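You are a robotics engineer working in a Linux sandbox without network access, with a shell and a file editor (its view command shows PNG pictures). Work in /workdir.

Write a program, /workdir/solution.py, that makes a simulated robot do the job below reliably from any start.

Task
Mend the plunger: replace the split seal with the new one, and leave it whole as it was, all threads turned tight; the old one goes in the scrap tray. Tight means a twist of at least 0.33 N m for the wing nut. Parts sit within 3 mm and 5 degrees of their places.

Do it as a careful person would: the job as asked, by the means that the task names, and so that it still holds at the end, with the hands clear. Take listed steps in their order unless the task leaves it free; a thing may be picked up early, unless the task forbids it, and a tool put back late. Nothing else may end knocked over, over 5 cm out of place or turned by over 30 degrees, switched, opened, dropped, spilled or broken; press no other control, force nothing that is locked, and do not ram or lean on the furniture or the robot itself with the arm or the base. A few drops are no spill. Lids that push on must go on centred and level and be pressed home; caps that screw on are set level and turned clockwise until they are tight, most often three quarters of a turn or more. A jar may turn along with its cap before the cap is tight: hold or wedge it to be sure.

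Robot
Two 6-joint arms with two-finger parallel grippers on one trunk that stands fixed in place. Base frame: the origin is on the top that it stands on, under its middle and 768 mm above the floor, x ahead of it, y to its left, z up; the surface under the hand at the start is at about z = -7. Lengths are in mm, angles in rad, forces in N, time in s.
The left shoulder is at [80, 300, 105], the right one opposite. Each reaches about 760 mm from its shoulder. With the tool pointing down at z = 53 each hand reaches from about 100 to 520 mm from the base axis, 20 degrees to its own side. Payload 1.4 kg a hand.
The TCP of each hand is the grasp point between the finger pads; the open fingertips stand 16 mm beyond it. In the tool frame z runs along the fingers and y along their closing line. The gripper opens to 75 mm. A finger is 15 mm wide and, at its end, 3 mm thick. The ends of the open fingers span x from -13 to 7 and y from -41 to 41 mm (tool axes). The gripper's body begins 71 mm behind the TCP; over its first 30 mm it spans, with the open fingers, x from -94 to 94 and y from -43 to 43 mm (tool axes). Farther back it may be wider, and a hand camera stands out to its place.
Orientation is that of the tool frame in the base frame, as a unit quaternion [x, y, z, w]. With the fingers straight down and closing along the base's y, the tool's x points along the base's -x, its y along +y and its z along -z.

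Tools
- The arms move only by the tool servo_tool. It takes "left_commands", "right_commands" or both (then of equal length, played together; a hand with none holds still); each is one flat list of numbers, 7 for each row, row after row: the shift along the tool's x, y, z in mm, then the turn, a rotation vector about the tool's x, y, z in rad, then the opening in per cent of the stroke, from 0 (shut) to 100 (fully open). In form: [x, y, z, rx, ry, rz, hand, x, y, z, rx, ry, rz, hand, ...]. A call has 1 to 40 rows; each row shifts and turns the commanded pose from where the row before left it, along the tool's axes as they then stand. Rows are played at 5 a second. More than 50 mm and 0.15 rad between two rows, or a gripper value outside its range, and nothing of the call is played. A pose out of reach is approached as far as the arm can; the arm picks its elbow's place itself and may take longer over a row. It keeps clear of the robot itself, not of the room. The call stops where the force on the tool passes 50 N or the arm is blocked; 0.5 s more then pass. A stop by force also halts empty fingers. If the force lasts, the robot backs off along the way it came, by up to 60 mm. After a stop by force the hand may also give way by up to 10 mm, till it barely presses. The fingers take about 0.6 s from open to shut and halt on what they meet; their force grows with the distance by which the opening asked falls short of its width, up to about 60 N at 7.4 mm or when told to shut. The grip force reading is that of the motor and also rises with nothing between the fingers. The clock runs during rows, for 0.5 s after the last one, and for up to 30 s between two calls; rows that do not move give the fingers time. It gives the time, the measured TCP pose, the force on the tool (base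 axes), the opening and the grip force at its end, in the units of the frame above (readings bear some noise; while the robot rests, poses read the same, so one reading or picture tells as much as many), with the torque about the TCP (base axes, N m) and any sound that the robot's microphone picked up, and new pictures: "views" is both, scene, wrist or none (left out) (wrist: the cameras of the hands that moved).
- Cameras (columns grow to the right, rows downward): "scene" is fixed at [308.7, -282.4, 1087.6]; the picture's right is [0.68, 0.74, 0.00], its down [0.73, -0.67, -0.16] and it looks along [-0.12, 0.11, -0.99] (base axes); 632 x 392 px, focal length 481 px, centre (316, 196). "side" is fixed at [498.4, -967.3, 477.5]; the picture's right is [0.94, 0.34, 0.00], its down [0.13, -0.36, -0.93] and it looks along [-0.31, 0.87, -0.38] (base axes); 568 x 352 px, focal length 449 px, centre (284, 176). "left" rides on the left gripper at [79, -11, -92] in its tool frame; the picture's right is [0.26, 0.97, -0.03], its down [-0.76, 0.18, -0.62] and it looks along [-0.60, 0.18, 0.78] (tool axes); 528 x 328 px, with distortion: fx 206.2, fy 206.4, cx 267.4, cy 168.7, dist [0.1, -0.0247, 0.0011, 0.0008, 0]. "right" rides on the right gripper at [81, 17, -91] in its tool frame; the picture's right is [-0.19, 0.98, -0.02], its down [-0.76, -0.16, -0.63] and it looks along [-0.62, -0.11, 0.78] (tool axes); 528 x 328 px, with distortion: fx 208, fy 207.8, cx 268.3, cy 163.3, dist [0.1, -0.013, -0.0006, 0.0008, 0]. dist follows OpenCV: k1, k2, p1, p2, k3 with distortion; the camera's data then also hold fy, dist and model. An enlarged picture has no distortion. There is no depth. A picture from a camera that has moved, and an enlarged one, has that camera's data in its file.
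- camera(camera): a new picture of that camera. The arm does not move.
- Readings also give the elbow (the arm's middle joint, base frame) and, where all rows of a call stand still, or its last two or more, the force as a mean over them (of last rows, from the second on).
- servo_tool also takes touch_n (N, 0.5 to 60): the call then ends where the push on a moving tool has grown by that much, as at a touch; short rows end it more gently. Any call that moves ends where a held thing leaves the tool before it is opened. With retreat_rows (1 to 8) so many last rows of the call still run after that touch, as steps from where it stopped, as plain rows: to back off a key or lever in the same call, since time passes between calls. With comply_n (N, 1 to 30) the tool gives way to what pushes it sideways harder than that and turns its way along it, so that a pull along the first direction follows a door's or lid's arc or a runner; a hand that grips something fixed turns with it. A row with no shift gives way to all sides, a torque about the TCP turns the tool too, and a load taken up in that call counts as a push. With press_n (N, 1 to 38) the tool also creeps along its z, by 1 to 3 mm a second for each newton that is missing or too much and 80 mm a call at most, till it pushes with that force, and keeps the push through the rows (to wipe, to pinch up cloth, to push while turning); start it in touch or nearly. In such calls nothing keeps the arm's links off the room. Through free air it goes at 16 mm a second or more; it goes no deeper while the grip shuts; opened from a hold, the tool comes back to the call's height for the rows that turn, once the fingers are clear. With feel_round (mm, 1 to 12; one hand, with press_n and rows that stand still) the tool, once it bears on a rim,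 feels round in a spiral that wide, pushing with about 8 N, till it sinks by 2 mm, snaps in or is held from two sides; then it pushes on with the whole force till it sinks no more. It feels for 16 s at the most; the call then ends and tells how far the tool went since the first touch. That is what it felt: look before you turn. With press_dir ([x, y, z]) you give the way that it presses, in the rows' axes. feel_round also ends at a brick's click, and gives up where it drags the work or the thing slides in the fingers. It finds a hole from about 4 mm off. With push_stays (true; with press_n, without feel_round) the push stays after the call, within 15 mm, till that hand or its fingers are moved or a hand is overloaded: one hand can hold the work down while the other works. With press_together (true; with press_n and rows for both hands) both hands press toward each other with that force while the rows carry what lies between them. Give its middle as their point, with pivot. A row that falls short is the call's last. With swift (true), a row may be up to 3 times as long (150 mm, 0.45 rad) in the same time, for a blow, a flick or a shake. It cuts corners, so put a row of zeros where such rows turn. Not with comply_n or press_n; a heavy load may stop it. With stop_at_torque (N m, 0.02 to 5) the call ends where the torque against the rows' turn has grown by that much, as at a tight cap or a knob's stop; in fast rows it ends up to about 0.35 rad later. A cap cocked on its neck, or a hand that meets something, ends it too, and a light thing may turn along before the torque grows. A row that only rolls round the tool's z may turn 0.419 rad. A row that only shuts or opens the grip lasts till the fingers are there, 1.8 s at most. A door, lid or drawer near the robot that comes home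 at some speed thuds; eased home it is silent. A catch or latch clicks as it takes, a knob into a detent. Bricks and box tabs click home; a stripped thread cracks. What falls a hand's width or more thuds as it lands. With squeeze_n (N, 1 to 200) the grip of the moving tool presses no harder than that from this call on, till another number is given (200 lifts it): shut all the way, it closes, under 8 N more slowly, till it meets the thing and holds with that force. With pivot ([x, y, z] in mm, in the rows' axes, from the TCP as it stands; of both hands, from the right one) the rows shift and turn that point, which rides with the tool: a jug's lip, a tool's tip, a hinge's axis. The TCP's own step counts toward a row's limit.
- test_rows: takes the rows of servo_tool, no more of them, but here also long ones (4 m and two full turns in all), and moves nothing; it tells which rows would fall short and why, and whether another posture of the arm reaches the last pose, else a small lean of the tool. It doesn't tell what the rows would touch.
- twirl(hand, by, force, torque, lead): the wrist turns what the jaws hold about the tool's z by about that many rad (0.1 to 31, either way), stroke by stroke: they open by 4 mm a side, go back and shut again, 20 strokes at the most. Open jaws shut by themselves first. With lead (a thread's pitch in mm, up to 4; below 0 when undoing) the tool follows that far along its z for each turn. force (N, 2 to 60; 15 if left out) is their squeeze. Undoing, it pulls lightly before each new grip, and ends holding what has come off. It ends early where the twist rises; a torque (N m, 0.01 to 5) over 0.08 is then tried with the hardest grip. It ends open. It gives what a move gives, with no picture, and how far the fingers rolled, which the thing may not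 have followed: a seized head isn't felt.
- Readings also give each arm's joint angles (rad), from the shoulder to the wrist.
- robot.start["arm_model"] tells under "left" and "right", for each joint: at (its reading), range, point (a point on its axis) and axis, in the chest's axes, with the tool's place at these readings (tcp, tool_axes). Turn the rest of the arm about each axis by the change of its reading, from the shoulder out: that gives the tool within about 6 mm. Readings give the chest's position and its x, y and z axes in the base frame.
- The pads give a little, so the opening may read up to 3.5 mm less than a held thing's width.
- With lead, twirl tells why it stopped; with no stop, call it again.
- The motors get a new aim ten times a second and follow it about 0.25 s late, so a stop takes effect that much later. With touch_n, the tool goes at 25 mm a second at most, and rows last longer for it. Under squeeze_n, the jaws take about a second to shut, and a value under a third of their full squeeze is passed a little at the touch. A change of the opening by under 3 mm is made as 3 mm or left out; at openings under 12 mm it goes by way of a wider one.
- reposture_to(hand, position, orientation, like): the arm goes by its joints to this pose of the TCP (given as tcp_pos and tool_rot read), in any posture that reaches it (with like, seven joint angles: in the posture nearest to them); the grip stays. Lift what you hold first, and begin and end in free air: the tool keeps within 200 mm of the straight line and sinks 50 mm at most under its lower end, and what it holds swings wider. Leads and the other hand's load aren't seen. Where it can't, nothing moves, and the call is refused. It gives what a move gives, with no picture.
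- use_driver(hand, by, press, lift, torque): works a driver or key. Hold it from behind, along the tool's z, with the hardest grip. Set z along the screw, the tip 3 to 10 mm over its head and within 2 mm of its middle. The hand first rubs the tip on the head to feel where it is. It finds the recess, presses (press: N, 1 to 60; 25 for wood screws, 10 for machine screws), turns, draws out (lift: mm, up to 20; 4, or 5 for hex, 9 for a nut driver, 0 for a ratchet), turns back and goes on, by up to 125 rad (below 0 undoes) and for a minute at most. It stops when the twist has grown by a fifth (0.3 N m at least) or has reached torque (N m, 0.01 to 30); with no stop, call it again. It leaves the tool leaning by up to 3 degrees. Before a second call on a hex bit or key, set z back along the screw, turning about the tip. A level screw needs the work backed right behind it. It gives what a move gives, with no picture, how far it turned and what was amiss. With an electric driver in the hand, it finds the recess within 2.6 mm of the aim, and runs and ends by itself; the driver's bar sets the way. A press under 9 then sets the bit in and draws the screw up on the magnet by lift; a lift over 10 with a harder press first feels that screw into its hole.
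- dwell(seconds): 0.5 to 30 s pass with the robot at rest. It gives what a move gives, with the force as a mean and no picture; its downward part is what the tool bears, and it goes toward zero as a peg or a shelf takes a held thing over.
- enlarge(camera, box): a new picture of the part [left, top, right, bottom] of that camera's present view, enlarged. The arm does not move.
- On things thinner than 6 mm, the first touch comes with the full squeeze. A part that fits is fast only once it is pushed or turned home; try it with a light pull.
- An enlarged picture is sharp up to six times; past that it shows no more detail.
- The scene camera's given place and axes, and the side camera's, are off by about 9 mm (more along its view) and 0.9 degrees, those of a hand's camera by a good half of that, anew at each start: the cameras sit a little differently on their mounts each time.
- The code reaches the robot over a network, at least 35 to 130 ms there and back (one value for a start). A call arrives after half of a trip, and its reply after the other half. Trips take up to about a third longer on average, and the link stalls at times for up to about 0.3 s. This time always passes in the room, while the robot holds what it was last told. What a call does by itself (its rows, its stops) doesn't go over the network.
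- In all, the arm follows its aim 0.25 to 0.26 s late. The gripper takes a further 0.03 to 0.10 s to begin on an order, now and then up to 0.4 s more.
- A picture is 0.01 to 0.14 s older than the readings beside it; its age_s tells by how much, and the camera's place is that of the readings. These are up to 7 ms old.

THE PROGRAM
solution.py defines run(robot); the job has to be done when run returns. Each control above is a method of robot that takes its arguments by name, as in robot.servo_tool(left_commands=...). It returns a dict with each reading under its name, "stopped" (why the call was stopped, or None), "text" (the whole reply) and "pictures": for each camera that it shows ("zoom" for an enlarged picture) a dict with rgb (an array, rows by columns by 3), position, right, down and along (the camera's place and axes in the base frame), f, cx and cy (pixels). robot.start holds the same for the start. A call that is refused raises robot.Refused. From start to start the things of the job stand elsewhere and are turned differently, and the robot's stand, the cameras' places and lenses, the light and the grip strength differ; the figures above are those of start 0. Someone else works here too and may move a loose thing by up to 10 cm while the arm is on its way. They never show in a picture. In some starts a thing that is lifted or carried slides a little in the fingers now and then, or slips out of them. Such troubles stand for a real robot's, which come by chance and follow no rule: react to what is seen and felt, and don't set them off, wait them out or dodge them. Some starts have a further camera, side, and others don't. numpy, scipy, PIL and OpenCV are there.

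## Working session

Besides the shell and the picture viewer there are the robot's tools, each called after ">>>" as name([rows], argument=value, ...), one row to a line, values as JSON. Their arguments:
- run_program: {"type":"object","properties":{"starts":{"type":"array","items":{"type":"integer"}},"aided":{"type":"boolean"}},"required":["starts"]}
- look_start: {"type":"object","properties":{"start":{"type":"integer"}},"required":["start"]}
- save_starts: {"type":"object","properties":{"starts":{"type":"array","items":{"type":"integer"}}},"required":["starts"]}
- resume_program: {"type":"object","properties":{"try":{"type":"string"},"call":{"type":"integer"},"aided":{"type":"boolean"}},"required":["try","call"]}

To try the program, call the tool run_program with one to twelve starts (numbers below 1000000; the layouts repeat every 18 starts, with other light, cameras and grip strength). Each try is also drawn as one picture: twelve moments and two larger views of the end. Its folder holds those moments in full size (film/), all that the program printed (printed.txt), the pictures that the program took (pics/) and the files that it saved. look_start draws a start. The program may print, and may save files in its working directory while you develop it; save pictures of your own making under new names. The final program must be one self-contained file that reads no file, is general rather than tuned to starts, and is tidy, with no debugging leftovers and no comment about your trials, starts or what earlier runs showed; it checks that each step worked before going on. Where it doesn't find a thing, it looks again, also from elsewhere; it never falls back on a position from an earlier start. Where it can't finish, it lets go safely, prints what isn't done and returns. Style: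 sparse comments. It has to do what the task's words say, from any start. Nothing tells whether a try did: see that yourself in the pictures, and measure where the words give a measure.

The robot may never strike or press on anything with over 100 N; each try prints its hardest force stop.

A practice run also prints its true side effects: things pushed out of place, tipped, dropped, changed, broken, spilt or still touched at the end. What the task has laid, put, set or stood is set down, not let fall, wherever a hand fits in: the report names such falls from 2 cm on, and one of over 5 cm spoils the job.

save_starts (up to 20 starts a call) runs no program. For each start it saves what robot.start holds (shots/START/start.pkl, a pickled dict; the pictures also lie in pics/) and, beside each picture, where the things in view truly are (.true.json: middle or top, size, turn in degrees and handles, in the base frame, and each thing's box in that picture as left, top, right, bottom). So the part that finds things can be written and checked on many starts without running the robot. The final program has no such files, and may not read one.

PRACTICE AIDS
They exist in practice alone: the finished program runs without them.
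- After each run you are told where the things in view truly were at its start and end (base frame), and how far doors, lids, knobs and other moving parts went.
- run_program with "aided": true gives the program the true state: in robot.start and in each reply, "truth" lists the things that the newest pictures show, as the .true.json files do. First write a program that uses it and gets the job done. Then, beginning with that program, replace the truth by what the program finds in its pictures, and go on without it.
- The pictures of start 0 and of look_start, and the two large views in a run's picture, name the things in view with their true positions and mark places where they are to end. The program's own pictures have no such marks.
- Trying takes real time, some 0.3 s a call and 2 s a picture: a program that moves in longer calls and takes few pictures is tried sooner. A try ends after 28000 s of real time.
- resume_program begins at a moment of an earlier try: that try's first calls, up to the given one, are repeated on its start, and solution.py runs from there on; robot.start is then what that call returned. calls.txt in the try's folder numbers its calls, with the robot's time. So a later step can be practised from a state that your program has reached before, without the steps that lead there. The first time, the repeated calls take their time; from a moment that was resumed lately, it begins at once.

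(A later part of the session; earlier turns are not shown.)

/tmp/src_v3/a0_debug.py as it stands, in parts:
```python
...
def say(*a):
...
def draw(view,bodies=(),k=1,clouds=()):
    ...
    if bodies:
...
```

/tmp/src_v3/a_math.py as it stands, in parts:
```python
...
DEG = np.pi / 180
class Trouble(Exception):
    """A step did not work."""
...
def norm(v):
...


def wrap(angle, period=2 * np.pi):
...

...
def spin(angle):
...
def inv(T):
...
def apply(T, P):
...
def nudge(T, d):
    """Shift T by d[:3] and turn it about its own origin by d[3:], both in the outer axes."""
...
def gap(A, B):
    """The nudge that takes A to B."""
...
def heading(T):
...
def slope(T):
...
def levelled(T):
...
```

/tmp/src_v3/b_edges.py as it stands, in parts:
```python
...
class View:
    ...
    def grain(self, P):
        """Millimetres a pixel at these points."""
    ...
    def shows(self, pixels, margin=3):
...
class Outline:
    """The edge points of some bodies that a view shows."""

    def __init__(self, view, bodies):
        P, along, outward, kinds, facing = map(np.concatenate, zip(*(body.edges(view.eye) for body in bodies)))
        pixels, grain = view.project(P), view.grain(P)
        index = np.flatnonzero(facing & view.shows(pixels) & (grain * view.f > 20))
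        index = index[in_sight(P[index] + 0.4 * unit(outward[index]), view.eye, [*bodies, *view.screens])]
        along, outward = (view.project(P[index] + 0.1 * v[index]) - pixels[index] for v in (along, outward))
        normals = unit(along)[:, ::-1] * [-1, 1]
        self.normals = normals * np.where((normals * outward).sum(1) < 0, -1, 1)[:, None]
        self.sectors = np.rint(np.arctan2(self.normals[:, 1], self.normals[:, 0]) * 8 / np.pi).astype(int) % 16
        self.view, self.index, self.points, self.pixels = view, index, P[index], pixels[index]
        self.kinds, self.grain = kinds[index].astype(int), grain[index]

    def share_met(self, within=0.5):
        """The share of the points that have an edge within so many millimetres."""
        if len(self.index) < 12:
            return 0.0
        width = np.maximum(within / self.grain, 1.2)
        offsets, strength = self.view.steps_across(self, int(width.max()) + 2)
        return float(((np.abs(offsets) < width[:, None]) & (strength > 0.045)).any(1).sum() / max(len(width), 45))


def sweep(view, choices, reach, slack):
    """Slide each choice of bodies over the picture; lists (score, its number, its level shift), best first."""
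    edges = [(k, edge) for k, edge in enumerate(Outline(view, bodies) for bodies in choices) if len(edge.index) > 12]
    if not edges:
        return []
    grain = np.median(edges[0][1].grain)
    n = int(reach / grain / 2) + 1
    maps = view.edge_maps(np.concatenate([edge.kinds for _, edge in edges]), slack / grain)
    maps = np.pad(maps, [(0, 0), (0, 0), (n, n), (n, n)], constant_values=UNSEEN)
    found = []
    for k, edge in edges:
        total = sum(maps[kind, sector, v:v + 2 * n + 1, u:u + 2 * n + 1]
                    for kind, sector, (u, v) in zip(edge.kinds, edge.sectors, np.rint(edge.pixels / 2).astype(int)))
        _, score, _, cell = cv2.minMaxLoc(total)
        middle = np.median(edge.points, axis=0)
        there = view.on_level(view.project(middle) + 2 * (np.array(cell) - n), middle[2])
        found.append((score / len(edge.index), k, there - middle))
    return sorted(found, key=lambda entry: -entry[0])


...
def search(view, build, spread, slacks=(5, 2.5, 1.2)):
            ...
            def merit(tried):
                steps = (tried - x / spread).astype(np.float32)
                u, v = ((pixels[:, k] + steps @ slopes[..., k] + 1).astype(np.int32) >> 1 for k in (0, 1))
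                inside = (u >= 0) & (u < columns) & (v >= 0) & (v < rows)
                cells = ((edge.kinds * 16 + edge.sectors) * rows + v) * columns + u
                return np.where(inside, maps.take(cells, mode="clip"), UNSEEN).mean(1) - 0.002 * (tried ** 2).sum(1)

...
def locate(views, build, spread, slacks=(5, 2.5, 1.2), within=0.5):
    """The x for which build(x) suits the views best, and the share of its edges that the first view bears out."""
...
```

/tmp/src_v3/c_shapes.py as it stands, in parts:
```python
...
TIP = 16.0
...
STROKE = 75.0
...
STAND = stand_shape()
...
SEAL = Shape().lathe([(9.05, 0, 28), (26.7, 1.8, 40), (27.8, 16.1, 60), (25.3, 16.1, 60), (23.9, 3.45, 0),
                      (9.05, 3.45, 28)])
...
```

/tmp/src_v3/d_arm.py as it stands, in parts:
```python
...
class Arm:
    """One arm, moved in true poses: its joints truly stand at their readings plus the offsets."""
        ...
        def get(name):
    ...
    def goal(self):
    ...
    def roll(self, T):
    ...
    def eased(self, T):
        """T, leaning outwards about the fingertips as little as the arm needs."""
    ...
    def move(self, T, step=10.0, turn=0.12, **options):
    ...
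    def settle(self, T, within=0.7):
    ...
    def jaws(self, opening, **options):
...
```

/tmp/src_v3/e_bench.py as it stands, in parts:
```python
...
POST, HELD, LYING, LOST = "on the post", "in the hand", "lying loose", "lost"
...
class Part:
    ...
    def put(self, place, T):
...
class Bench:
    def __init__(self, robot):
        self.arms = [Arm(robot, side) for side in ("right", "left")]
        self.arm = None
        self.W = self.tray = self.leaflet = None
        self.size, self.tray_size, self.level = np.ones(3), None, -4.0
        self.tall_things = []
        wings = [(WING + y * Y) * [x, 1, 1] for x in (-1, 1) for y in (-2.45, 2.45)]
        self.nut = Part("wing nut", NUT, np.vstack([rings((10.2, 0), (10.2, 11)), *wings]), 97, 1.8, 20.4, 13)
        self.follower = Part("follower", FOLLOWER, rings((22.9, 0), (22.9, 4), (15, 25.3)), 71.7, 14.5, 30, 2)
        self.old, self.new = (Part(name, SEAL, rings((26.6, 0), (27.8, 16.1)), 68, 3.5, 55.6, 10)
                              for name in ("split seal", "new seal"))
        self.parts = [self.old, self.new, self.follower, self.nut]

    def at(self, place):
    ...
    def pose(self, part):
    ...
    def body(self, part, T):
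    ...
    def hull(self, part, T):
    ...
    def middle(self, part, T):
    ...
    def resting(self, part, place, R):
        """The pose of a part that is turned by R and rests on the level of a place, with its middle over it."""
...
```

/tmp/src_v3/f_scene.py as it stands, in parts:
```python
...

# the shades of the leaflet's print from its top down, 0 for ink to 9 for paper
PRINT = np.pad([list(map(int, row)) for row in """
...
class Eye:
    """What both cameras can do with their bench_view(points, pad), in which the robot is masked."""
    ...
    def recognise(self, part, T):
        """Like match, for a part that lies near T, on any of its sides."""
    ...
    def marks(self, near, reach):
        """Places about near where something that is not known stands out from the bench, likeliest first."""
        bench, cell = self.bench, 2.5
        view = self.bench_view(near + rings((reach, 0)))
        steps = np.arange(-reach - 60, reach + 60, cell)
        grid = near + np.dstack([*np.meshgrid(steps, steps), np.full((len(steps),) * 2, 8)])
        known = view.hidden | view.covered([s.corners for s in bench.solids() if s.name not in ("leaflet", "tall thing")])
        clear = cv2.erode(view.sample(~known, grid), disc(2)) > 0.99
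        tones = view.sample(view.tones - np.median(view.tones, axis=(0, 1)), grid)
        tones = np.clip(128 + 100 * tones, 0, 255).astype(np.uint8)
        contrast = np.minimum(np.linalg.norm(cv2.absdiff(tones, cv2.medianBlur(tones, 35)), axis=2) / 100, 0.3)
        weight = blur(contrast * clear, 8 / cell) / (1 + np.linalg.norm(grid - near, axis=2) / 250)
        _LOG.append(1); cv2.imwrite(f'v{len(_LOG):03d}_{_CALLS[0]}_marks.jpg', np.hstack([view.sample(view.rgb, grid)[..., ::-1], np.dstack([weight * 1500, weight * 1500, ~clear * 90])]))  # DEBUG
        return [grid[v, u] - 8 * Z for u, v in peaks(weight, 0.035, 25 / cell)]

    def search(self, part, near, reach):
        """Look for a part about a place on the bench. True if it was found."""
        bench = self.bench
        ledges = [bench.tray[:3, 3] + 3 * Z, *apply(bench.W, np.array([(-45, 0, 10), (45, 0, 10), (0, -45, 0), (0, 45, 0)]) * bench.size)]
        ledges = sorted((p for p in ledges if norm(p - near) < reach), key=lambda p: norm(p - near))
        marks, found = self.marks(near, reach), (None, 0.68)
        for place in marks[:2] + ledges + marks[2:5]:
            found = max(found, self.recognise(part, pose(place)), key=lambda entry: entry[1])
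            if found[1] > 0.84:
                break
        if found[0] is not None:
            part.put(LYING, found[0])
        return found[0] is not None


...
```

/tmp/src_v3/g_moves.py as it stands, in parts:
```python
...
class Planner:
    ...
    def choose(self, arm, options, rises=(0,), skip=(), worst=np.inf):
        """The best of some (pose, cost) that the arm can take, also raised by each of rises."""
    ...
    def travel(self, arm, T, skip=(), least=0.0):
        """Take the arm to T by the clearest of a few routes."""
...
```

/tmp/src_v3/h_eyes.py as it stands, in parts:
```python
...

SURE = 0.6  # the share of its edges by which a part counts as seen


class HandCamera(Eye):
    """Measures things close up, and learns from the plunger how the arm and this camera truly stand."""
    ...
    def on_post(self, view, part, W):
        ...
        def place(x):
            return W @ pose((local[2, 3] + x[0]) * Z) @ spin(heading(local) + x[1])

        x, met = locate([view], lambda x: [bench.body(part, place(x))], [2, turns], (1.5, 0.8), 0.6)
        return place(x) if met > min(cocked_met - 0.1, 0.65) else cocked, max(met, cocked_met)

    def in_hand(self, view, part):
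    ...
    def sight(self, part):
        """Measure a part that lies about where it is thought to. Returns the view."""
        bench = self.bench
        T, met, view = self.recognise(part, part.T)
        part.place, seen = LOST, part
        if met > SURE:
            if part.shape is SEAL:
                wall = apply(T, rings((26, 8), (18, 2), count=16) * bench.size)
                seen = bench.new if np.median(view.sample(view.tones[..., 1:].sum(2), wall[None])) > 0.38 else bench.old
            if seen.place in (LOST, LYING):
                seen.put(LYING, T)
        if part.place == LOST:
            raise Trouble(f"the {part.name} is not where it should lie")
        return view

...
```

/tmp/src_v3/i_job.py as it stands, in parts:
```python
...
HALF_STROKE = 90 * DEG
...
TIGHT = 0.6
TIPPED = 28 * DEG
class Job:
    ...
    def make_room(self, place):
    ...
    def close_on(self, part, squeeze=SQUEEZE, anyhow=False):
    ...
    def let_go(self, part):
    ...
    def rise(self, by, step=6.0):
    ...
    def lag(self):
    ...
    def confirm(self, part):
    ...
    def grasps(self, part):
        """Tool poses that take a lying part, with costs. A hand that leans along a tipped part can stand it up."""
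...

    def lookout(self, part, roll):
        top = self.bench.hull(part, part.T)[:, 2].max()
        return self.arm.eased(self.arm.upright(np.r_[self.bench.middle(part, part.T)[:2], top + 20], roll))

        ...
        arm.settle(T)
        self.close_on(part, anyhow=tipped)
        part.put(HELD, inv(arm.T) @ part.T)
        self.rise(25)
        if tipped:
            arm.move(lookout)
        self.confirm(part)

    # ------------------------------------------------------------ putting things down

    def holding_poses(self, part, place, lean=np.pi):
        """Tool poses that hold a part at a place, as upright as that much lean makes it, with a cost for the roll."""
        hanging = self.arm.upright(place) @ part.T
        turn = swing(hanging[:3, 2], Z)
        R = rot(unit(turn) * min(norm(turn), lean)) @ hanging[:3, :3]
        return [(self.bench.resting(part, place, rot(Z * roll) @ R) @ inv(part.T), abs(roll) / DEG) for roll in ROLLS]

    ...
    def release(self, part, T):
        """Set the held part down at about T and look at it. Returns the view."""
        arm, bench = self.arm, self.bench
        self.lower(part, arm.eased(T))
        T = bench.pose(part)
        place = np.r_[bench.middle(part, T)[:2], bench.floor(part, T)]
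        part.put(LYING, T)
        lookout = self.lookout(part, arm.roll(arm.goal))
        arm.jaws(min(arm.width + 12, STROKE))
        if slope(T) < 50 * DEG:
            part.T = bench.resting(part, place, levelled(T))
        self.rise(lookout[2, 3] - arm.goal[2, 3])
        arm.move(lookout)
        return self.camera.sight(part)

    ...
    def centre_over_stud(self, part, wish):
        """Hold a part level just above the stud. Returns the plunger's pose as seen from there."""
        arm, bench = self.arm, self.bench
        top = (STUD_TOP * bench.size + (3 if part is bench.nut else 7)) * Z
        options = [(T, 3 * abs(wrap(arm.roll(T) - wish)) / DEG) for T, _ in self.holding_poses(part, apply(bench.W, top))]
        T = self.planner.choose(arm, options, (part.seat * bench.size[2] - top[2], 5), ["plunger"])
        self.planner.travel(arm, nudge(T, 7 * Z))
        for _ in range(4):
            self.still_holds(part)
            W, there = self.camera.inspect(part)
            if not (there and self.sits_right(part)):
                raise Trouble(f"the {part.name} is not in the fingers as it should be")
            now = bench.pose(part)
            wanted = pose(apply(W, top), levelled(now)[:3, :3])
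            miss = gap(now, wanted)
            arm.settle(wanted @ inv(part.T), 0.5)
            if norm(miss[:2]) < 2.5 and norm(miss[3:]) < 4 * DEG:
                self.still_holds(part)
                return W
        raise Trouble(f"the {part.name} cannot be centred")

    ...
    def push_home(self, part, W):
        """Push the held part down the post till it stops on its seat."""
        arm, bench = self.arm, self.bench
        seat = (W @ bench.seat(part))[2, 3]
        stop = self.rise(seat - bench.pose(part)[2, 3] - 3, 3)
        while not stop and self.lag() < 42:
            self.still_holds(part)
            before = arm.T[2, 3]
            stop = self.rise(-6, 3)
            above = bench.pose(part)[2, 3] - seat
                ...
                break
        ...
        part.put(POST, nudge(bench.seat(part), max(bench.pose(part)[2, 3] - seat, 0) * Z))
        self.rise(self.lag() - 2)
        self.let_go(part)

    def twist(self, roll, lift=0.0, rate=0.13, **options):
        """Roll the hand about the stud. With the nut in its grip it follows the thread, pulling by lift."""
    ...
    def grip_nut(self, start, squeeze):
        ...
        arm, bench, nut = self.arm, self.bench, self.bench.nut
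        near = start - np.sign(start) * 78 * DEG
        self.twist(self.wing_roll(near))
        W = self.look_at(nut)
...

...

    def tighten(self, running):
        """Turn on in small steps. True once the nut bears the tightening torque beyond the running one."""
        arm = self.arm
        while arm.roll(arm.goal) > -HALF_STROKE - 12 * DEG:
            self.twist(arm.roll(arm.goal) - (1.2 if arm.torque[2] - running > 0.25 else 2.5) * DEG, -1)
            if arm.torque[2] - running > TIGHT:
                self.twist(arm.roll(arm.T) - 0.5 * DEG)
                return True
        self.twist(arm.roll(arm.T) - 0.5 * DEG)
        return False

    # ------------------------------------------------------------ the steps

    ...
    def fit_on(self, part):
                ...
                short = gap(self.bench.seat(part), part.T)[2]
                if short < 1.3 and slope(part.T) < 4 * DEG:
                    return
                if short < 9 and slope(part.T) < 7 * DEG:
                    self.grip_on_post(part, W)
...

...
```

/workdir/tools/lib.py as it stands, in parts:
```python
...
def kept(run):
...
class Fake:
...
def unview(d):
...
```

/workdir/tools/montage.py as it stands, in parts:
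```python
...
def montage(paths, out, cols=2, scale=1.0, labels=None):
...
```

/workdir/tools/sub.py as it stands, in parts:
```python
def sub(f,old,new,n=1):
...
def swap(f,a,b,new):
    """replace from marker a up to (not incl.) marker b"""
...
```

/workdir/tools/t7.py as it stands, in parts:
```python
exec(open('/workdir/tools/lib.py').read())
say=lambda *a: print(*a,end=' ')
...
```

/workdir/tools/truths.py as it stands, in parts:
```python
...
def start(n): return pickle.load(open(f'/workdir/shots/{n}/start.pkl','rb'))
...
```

```bash
cd /workdir && cat > /tmp/e.py <<'EOF'
exec(open('/workdir/tools/sub.py').read())
J='i_job.py'
sub(J,'near = start - np.sign(start) * 78 * DEG','near = start - np.sign(start) * 70 * DEG')
swap(J,'    def tighten(self','    # ------------------------------------------------------------ the steps','''    def tighten(self, running):
        """Turn on in small steps. True once the nut bears the tightening torque beyond the running one."""
        arm, torques = self.arm, [0.0]
        while arm.roll(arm.goal) > -HALF_STROKE - 22 * DEG and np.mean(torques[-2:]) < TIGHT:
            self.twist(arm.roll(arm.goal) - (1.2 if torques[-1] > 0.25 else 2.5) * DEG, -1)
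            torques.append(arm.torque[2] - running)
        self.twist(arm.roll(arm.T) - 0.5 * DEG)
        return np.mean(torques[-2:]) >= TIGHT

''')
sub('e_bench.py','97, 1.8, 20.4, 13)','97, 2.3, 20.4, 13)')
sub('h_eyes.py','''            return W @ pose((local[2, 3] + x[0]) * Z) @ spin(heading(local) + x[1])

        x, met = locate([view], lambda x: [bench.body(part, place(x))], [2, turns], (1.5, 0.8), 0.6)
''','''            return W @ pose((local[2, 3] + x[0]) * Z) @ spin(heading(local) + x[1])

        x, met = locate([view], lambda x: [bench.body(part, place(x))], [2, turns], (1.5, 0.8), 0.6)
        x[0] = max(x[0], part.seat * bench.size[2] - local[2, 3])
''')
swap(J,'    def lookout(self','    # ------------------------------------------------------------ putting','''    def lookout(self, part, T):
        """The tool pose T, raised till the fingertips are clear of a lying part."""
        return self.arm.eased(nudge(T, (self.bench.hull(part, part.T)[:, 2].max() + 20 - apply(T, TIP * Z)[2]) * Z))

    def pick_up(self, part):
        arm, bench = self.arm, self.bench
        self.make_room(part.T[:3, 3])
        for look in range(5):
            tipped = slope(part.T) > TIPPED
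            arm.opening = min((np.ptp(part.hull[:, 0]) if tipped else part.width + 4) * bench.size[0] + 14, STROKE)
            options = [(T, cost + 3 * bool(look) * norm(gap(arm.T, T)[3:]) / DEG) for T, cost in self.grasps(part)]
            T = self.planner.choose(arm, options, (0, 30), [part.name])
            lookout = self.lookout(part, T)
            way = gap(arm.T, lookout)
            if look and norm(way[:3]) < 15 and norm(way[3:]) < 20 * DEG:
                break
            self.planner.travel(arm, lookout)
            self.camera.sight(part)
        else:
            raise Trouble(f"the {part.name} does not lie still")
        arm.move(nudge(lookout, -12 * Z))
        arm.settle(T)
        self.close_on(part, anyhow=tipped)
        part.put(HELD, inv(arm.T) @ part.T)
        self.rise(25)
        self.confirm(part)

''')
sub(J,'''        lookout = self.lookout(part, arm.roll(arm.goal))
        arm.jaws(min(arm.width + 12, STROKE))
        if slope(T) < 50 * DEG:
            part.T = bench.resting(part, place, levelled(T))
        self.rise(lookout[2, 3] - arm.goal[2, 3])
        arm.move(lookout)
''','''        arm.jaws(min(arm.width + 12, STROKE))
        arm.move(self.lookout(part, arm.goal), 6)
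        if slope(T) < 50 * DEG:
            part.T = bench.resting(part, place, levelled(T))
''')
sub(J,'options = [(T, 3 * abs(wrap(arm.roll(T) - wish)) / DEG) for T, _ in self.holding_poses(part, apply(bench.W, top))]',
 '''options = [(T, (2 * abs(wrap(arm.roll(T) - wish)) + 40 * norm(gap(T, arm.eased(T))[3:])) / DEG)
                   for T, _ in self.holding_poses(part, apply(bench.W, top))]''')
sub(J,'''        self.rise(self.lag() - 2)
        self.let_go(part)

    def twist''','''        self.rise(max(self.lag() - (10 if part is bench.new else 3), 0))
        self.let_go(part)

    def twist''')
sub(J,'''                if short < 1.3 and slope(part.T) < 4 * DEG:
                    return
''','''                if short < (3 if part.shape is SEAL else 1.6) and slope(part.T) < 5 * DEG:
                    return
''')
EOF
python3 /tmp/e.py; sh tools/mk.sh; cat exp/x1.py; for s in 1 14 16 17 9; do echo == $s; grep -v '^   #' runs/023_start$s/log.txt | grep -B2 -A9 -E "TROUBLE.*(should lie|slipped)" | cut -c1-170; done
```

```text
def _tr(job):
    out=[]
    for k in ('brass follower','split seal','new seal'):
        t=job.robot.truth.get(k)
        if t: out.append(f"{k[:5]} {t['centre']} t{t['tilt']} y{t['yaw']:.0f}")
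    return ' | '.join(out)
def _fine(job,part,n,step):
    arm=job.arm; z0=arm.T[2,3]; g0=arm.goal[2,3]
    for k in range(n):
        stop=arm.move(nudge(arm.goal,step*Z),views='wrist')
        say(f'FINE {part.name} cmd {arm.goal[2,3]-g0:.1f} z {arm.T[2,3]-z0:.1f} F {arm.force} w {arm.width}',_tr(job),stop or '')
        if stop or abs(arm.T[2,3]-z0)>26: break
_lift=Job.lift_off
def lift_off(self,part,W):
    if part is self.bench.nut: return _lift(self,part,W)
    z0=self.arm.T[2,3]
    _fine(self,part,40,1.5)
    part.T=nudge(part.T,(self.arm.T[2,3]-z0)*Z)
    _lift(self,part,W)
    if part is self.bench.old: raise Trouble('enough')
    t=self.robot.truth
    if t['brass follower']['centre'][2]-t['split seal']['centre'][2]<22: raise Trouble('carried')
Job.lift_off=lift_off
== 1
travel [ 313.35 -393.     53.44] 150 22
recognise HandCamera wing nut [ 318.99 -425.77   20.24] tilt 99 0.46 0.57 TRUE [357.0, -331.0, 8.0] t0
TROUBLE the wing nut is not where it should lie
choose [ 160.   -473.21  180.02] 0 361 38
travel [ 159.58 -472.48  180.  ] 84 14
recognise Scene wing nut [ 357.84 -328.17    8.61] tilt 0 0.78 0.78 TRUE [357.0, -331.0, 8.0] t0
recognise Scene wing nut [ 324.14 -424.44   16.96] tilt 86 0.19 0.40 TRUE [357.0, -331.0, 8.0] t0
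recognise Scene wing nut [ 270.87 -470.47    8.9 ] tilt 0 0.00 0.00 TRUE [357.0, -331.0, 8.0] t0
recognise Scene wing nut [ 350.25 -453.39   17.75] tilt 86 0.18 0.41 TRUE [357.0, -331.0, 8.0] t0
recognise Scene wing nut [ 301.2  -399.66   16.02] tilt 89 0.20 0.41 TRUE [357.0, -331.0, 8.0] t0
choose [ 357.83 -328.17   16.6 ] -34 308 6
travel [ 357.84 -328.17   54.53] 145 15
== 14
travel [ 360.91 -366.97   67.64] 155 18
recognise HandCamera follower [ 359.28 -316.83   14.9 ] tilt 74 0.16 0.42 TRUE [239.0, -287.0, 6.0] t0
TROUBLE the follower is not where it should lie
choose [ 128.5  -487.94  176.08] 0 368 38
travel [ 128.22 -487.15  176.06] 132 22
recognise Scene follower [ 248.37 -283.09    2.66] tilt 1 0.85 0.85 TRUE [239.0, -287.0, 6.0] t0
choose [ 248.47 -283.22   20.29] 2 108 134
travel [ 248.37 -283.09   50.01] 250 15
recognise HandCamera follower [ 243.83 -287.92    5.2 ] tilt 1 0.82 0.88 TRUE [239.0, -287.0, 6.0] t0
choose [ 243.77 -287.61   22.84] 0 93 138
held follower [-0.5 -0.1 -0.0 | 0.0 0.4 -0.1] tilt 0 0.95 TRUE [238.0, -287.0, 27.0] t0
choose [226.53 -65.22 128.08] 0 0 15
== 16
travel [ 197.6  -220.95   48.58] 408 29
recognise HandCamera new seal [ 252.41 -205.57   38.41] tilt 139 0.09 1.00 TRUE [207.0, -158.0, 6.0] t0
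TROUBLE the new seal is not where it should lie
choose [  60.1  -500.    177.59] 0 421 38
travel [  60.1  -500.    177.59] 184 26
recognise Scene new seal [ 200.05 -155.77   -2.79] tilt 1 0.97 0.97 TRUE [207.0, -158.0, 6.0] t0
choose [ 200.03 -155.8     8.69] -95 1157 122
travel [ 200.05 -155.77   41.67] 453 28
recognise HandCamera new seal [ 196.01 -157.46    2.63] tilt 0 0.94 0.94 TRUE [207.0, -158.0, 6.0] t0
choose [ 196.06 -157.41   14.11] -85 525 124
held new seal [-1.9 0.4 0.1 | -0.3 -0.1 0.0] tilt 0 0.93 TRUE [205.0, -159.0, 29.0] t0
choose [255.99 -27.13 130.07] 0 0 15
== 17
travel [ 519.04 -280.29   49.58] 333 24
recognise HandCamera new seal [ 484.96 -259.5    21.39] tilt 69 0.30 0.85 TRUE [533.0, -358.0, 7.0] t0
TROUBLE the new seal is not where it should lie
choose [ 332.51 -399.09  178.2 ] 0 321 38
travel [ 331.72 -398.8   178.18] 103 16
recognise Scene new seal [ 529.66 -354.04   15.87] tilt 1 0.78 0.94 TRUE [533.0, -358.0, 7.0] t0
choose [ 529.66 -354.03   27.25] -76 130 136
travel [ 529.66 -354.04   60.37] 166 14
recognise HandCamera new seal [ 529.09 -356.64    4.59] tilt 0 0.93 0.93 TRUE [533.0, -358.0, 7.0] t0
choose [ 529.05 -356.64   15.97] -81 314 132
held new seal [0.7 -1.3 -0.3 | -0.4 -0.3 -0.0] tilt 0 0.93 TRUE [533.0, -358.0, 33.0] t0
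choose [ 402.29 -257.02  136.91] 0 2 15
== 9
travel [258.92 -81.63 130.45] 181 22
inspect follower on the post [-0.3 0.1 -0.4 | -0.1 -0.1 -0.0] 0.91 0.93 off seat [-0.0 0.0 0.2 | -0.0 0.0 0.0] tilt 0 TRUE [256.0, -82.0, 82.0] t0
TROUBLE the follower has slipped
choose [258.92 -81.63 158.04] 0 25 15
travel [258.92 -81.63 158.04] 12 2
inspect follower on the post [0.1 -1.2 -0.2 | 0.1 0.1 -0.2] 0.82 0.94 off seat [0.0 -0.0 0.8 | -0.0 0.0 -0.0] tilt 0 TRUE [256.0, -82.0, 82.0] t0
choose [258.92 -81.63 130.45] 0 0 15
travel [258.92 -81.63 130.45] 18 3
inspect follower on the post [-0.2 -0.2 0.0 | 0.1 0.1 0.0] 0.92 0.93 off seat [0.0 -0.0 0.3 | -0.0 0.0 -0.0] tilt 0 TRUE [256.0, -82.0, 82.0] t0
held follower [0.2 -0.1 -0.2 | 0.1 0.5 0.0] tilt 0 0.91 TRUE [257.0, -81.0, 132.0] t1
clings 0.28 TRUE [256.0, -82.0, 74.0] t0 TRUE [257.0, -81.0, 132.0] t1
choose [ 318.98 -374.02   29.73] 0 447 60
```

```bash
cd /workdir && for s in 1 14 16 17; do ls runs/023_start$s | grep -B1 -A1 marks | sed "s#^#runs/023_start$s/#"; done > /tmp/l.txt; python3 tools/montage.py view/m.png 3 1 $(cat /tmp/l.txt)
```

```text
(no output)
```

View /workdir/view/m.png

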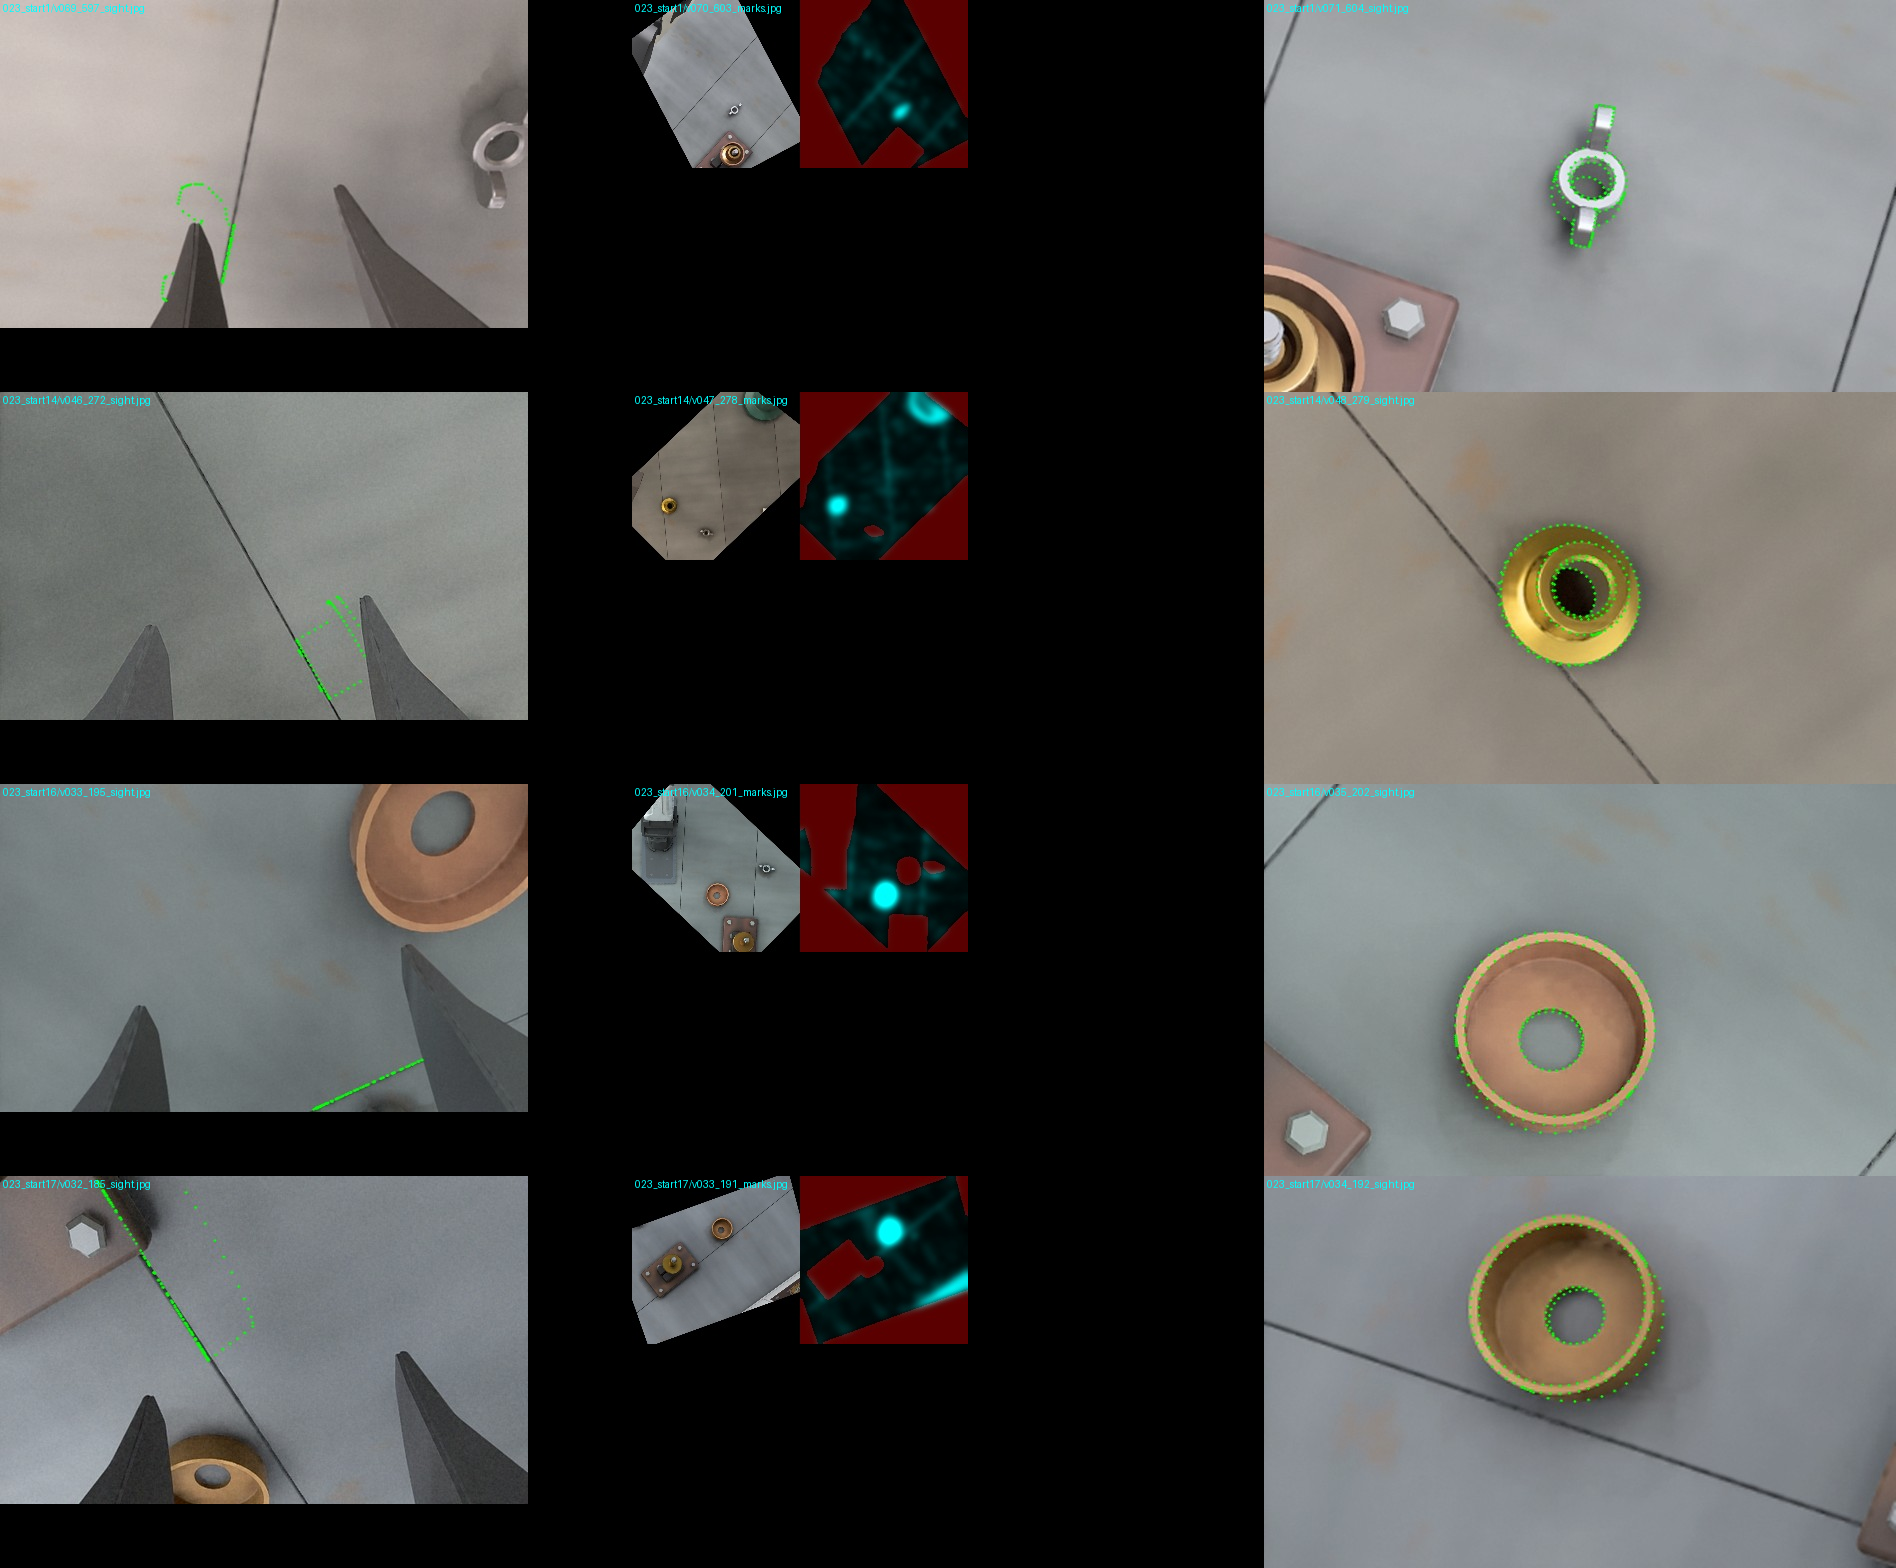

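```bash
cd /workdir && cat > /tmp/e.py <<'EOF'
exec(open('/workdir/tools/sub.py').read())
E='b_edges.py'
sub(E,'''    """The edge points of some bodies that a view shows."""
''','''    """The edge points of some bodies that a view shows. Many points on one straight line weigh as few."""
''')
sub(E,'''        self.kinds, self.grain = kinds[index].astype(int), grain[index]
''','''        self.kinds, self.grain = kinds[index].astype(int), grain[index]
        levels = self.normals @ self.pixels.T * self.grain[:, None]
        in_line = (np.abs(levels - np.diag(levels)[:, None]) < 1.2) & (np.abs(self.normals @ self.normals.T) > 0.97)
        weights = np.minimum(18 / np.maximum(in_line.sum(1), 1), 1)
        self.weights = (weights / max(weights.sum(), 55)).astype(np.float32)
''')
sub(E,'''.any(1).sum() / max(len(width), 45))''','''.any(1) @ self.weights)''')
sub(E,'''        total = sum(maps[kind, sector, v:v + 2 * n + 1, u:u + 2 * n + 1]
                    for kind, sector, (u, v) in zip(edge.kinds, edge.sectors, np.rint(edge.pixels / 2).astype(int)))
''','''        total = sum(weight * maps[kind, sector, v:v + 2 * n + 1, u:u + 2 * n + 1] for weight, kind, sector, (u, v)
                    in zip(edge.weights, edge.kinds, edge.sectors, np.rint(edge.pixels / 2).astype(int)))
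''')
sub(E,'found.append((score / len(edge.index), k, there - middle))','found.append((score, k, there - middle))')
sub(E,'UNSEEN).mean(1) - 0.002','UNSEEN) @ edge.weights - 0.002')
EOF
python3 /tmp/e.py
cat > tools/t8.py <<'EOF'
# replay kept 'recognise' views: t8.py run...
exec(open('/workdir/tools/lib.py').read())
shot=keep=lambda *a,**k:None
out=[]; say=lambda *a: out.append(' '.join(map(str,a)))
ims=[]
for run in sys.argv[1:]:
    run=run.split('/')[-1]
    for tag,call,d in kept(run):
        if tag!='recognise': continue
        e=Eye(); e.bench=b=Bench(Fake(0)); b.size,b.W=d['size'],d['W']; v=unview(d['view']); v.screens=[s for s in v.screens if s.shape is not STAND]
        e.bench_view=lambda *a: v; e.robot=type('R',(),dict(truth=d['truth'])); part=b.parts[d['part']]
        t=time.time(); T,met,_=e.recognise(part,d['T']); tr=d['truth'].get('brass follower' if part.name=='follower' else part.name)
        there=norm((b.middle(part,T)-tr['centre'])[:2])<18; good=there and abs(slope(T)/DEG-tr['tilt'])<10
        flag='' if (good and met>.75) or (not there and met<.5) else '<<<<'
        print(run,call,len(Outline(v,[b.body(part,T)]).index),out[-1][14:],f'{time.time()-t:.1f}s',flag)
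        if flag:
            im=draw(v,[b.body(part,T)]); cv2.putText(im,f'{run} {call} {met:.2f}',(5,20),0,.6,(255,255,0),2); ims.append(im)
if ims: montage(ims[:16],'/workdir/view/m.png',4)
EOF
timeout 570 python3 tools/t8.py runs/023_start{1,14,16,17,47,8} | cut -c1-150
```

```text
023_start1 120 146 wing nut [ 313.35 -393.      7.54] tilt 0 0.82 0.82 TRUE [311.0, -395.0, 8.0] t0 4.4s 
023_start1 145 154 follower [214.15 -30.75  14.12] tilt 1 0.81 0.81 TRUE [214.0, -34.0, 11.0] t0 1.3s 
023_start1 178 186 split seal [ 153.11 -164.01   11.15] tilt 0 0.94 0.94 TRUE [152.0, -167.0, 11.0] t0 0.1s 
023_start1 182 186 new seal [ 408.88 -269.85    7.21] tilt 0 0.94 0.94 TRUE [407.0, -273.0, 7.0] t0 0.1s 
023_start1 564 158 follower [215.1  -30.97  13.9 ] tilt 1 0.81 0.81 TRUE [214.0, -34.0, 11.0] t0 1.3s 
023_start1 597 72 wing nut [ 322.34 -430.1    19.31] tilt 103 0.42 0.52 TRUE [357.0, -331.0, 8.0] t0 4.5s <<<<
023_start1 604 145 wing nut [ 357.84 -328.17    8.6 ] tilt 0 0.78 0.78 TRUE [357.0, -331.0, 8.0] t0 3.8s 
023_start1 605 114 wing nut [ 322.26 -423.33   15.04] tilt 89 0.19 0.27 TRUE [357.0, -331.0, 8.0] t0 3.7s 
023_start1 606 144 wing nut [ 270.87 -470.47    8.9 ] tilt 0 0.00 0.00 TRUE [357.0, -331.0, 8.0] t0 3.9s 
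023_start1 607 93 wing nut [ 360.15 -436.55   20.53] tilt 99 0.20 0.34 TRUE [357.0, -331.0, 8.0] t0 3.7s 
023_start1 608 101 wing nut [ 300.19 -398.56   15.08] tilt 89 0.19 0.32 TRUE [357.0, -331.0, 8.0] t0 3.8s 
023_start1 612 146 wing nut [ 358.48 -328.17    7.51] tilt 0 0.89 0.89 TRUE [357.0, -331.0, 8.0] t0 4.5s 
023_start14 171 145 wing nut [ 338.33 -220.1     1.57] tilt 0 0.82 0.82 TRUE [333.0, -220.0, 4.0] t0 4.4s 
023_start14 200 162 follower [ 329.3  -319.22    4.29] tilt 1 0.84 0.84 TRUE [325.0, -318.0, 6.0] t0 1.2s 
023_start14 229 188 split seal [162.93  86.02   7.13] tilt 0 0.95 0.95 TRUE [160.0, 83.0, 6.0] t0 0.1s 
023_start14 233 188 new seal [ 219.27 -244.7     1.43] tilt 0 0.95 0.95 TRUE [215.0, -244.0, 3.0] t0 0.1s 
023_start14 268 74 follower [ 362.88 -364.93   12.8 ] tilt 82 0.11 0.35 TRUE [239.0, -287.0, 6.0] t0 1.0s 
023_start14 272 72 follower [ 359.06 -316.58   15.82] tilt 74 0.16 0.39 TRUE [239.0, -287.0, 6.0] t0 1.0s 
023_start14 279 197 follower [ 248.37 -283.09    2.66] tilt 1 0.85 0.85 TRUE [239.0, -287.0, 6.0] t0 1.1s 
023_start14 283 164 follower [ 243.83 -287.92    5.2 ] tilt 1 0.82 0.88 TRUE [239.0, -287.0, 6.0] t0 1.1s 
023_start14 319 145 wing nut [ 338.56 -220.7     1.03] tilt 0 0.83 0.83 TRUE [333.0, -220.0, 4.0] t0 3.9s 
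023_start16 137 147 wing nut [ 320.33 -225.41    2.48] tilt 0 0.80 0.80 TRUE [332.0, -226.0, 7.0] t0 4.3s 
023_start16 161 164 follower [125.25 -37.72  10.31] tilt 1 0.85 0.85 TRUE [137.0, -39.0, 10.0] t0 1.2s 
023_start16 191 187 split seal [296.45 245.75  14.04] tilt 1 0.95 0.95 TRUE [310.0, 240.0, 10.0] t0 0.1s 
023_start16 195 74 new seal [ 263.84 -213.71   29.09] tilt 139 0.09 0.33 TRUE [207.0, -158.0, 6.0] t0 1.0s 
023_start16 202 188 new seal [ 200.05 -155.77   -2.79] tilt 1 0.97 0.97 TRUE [207.0, -158.0, 6.0] t0 0.1s 
023_start16 206 187 new seal [ 196.01 -157.46    2.63] tilt 0 0.94 0.94 TRUE [207.0, -158.0, 6.0] t0 0.1s 
023_start16 238 169 follower [125.56 -37.15  10.18] tilt 1 0.87 0.87 TRUE [137.0, -39.0, 10.0] t0 1.2s 
023_start16 279 147 wing nut [ 320.32 -226.29    2.59] tilt 0 0.83 0.83 TRUE [332.0, -226.0, 7.0] t0 4.4s 
023_start17 126 145 wing nut [ 320.84 -375.9     5.79] tilt 0 0.91 0.91 TRUE [326.0, -374.0, 9.0] t0 0.3s 
023_start17 154 158 follower [ 385.78 -474.66    9.92] tilt 1 0.80 0.80 TRUE [391.0, -473.0, 12.0] t0 1.3s 
023_start17 181 187 split seal [ 146.   -112.14   11.76] tilt 1 0.95 0.95 TRUE [152.0, -114.0, 11.0] t0 0.1s 
023_start17 185 77 new seal [ 515.87 -338.03   16.36] tilt 19 0.30 0.55 TRUE [533.0, -358.0, 7.0] t0 1.1s <<<<
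023_start17 192 188 new seal [ 529.67 -354.05   15.85] tilt 1 0.78 0.94 TRUE [533.0, -358.0, 7.0] t0 0.6s 
023_start17 196 187 new seal [ 529.09 -356.64    4.59] tilt 0 0.93 0.93 TRUE [533.0, -358.0, 7.0] t0 0.1s 
023_start17 229 159 follower [ 385.89 -475.52    9.87] tilt 1 0.79 0.79 TRUE [391.0, -473.0, 12.0] t0 1.3s 
023_start17 258 146 wing nut [ 321.71 -375.76    5.13] tilt 0 0.85 0.85 TRUE [326.0, -374.0, 9.0] t0 4.5s 
023_start47 129 146 wing nut [327.04 242.97   0.02] tilt 0 0.86 0.86 TRUE [335.0, 238.0, 7.0] t0 4.4s 
023_start47 159 162 follower [202.46 117.86   4.91] tilt 0 0.83 0.83 TRUE [210.0, 117.0, 9.0] t0 1.2s 
023_start47 185 187 split seal [600.78 220.02   3.28] tilt 0 0.89 0.89 TRUE [599.0, 215.0, 9.0] t0 1.2s 
023_start47 190 187 new seal [308.14  13.4   -0.07] tilt 0 0.93 0.93 TRUE [310.0, 11.0, 5.0] t0 0.1s 
023_start47 214 188 new seal [419.74 300.49  -1.86] tilt 0 0.93 0.93 TRUE [429.0, 294.0, 5.0] t0 0.1s 
023_start47 218 187 new seal [420.27 301.25  -2.13] tilt 0 0.91 0.91 TRUE [429.0, 294.0, 5.0] t0 0.1s 
023_start47 253 169 follower [202.79 117.68   5.43] tilt 1 0.87 0.92 TRUE [210.0, 117.0, 9.0] t0 1.3s 
023_start47 281 146 wing nut [327.27 243.6   -0.6 ] tilt 0 0.84 0.84 TRUE [335.0, 238.0, 7.0] t0 4.4s 
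023_start8 117 144 wing nut [130.22  81.82   3.8 ] tilt 0 0.77 0.77 TRUE [137.0, 85.0, 1.0] t0 4.7s 
023_start8 145 162 follower [235.26 556.69   7.59] tilt 1 0.83 0.83 TRUE [240.0, 555.0, 4.0] t0 1.3s 
023_start8 173 187 split seal [ 86.4  470.37   5.96] tilt 1 0.95 0.95 TRUE [92.0, 469.0, 3.0] t0 0.1s 
023_start8 179 188 new seal [347.63  34.12   3.1 ] tilt 0 0.95 0.95 TRUE [353.0, 37.0, -1.0] t0 0.1s 
023_start8 212 160 follower [234.87 556.99   7.36] tilt 1 0.88 0.88 TRUE [240.0, 555.0, 4.0] t0 1.2s 
023_start8 239 144 wing nut [129.24  81.56   3.93] tilt 0 0.81 0.81 TRUE [137.0, 85.0, 1.0] t0 4.6s 
```

```bash
cd /workdir && cat > /tmp/e.py <<'EOF'
exec(open('/workdir/tools/sub.py').read())
sub('h_eyes.py','''        part.place, seen = LOST, part
        if met > SURE:''','''        part.place, seen = LOST, part
        if met > FOUND:''')
sub('h_eyes.py','''SURE = 0.6  # the share of its edges by which a part counts as seen


''','')
sub('h_eyes.py','''camera

class''','''camera

class''')
sub('f_scene.py','(None, 0.68)','(None, FOUND)')
sub('f_scene.py','''# the shades of the''','''SURE, FOUND = 0.6, 0.66  # the share of its edges by which a part counts as seen: where it must be, and anywhere
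# the shades of the''')
sub('f_scene.py',"np.dstack([weight * 1500, weight * 1500, ~clear * 90])]))","np.dstack([weight * 1500, weight * 1500, ~clear * 90])]).clip(0, 255).astype(np.uint8))")
EOF
python3 /tmp/e.py
cat > exp/x3.py <<'EOF'

# fault injection for practice: the fingers open at random while something is carried
_J=[]; _drops={}
_init=Job.__init__
def _i(self,robot):
    _init(self,robot); _J.extend([self,np.random.default_rng(int(abs(robot.start['pictures']['scene']['position'][0])*100)+SALT)])
Job.__init__=_i
SALT=0
_send=Arm.send
def send(self,aims,**o):
    job,dice=_J; held=job.bench.at(HELD)
    if self is job.arm and held and self.width>8 and not self.opening and _drops.get(held[0].name,0)<2 and dice.random()<0.012+0.012*min(len(aims),25):
        k=dice.integers(len(aims)); _drops[held[0].name]=_drops.get(held[0].name,0)+1
        if k: _send(self,aims[:k],**o)
        say('DROP',held[0].name,self.T[:3,3]-job.bench.W[:3,3])
        self.opening=min(self.width+10,75); _send(self,[self.aim]*3); self.opening=0
        aims=[self.aim]*3+list(aims[k:])
    return _send(self,aims,**o)
Arm.send=send
EOF
sh tools/mk.sh exp/x3.py; head -5 src/h_eyes.py
```

```text
# ---------------------------------------------------------------- the working hand's camera

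class HandCamera(Eye):
```

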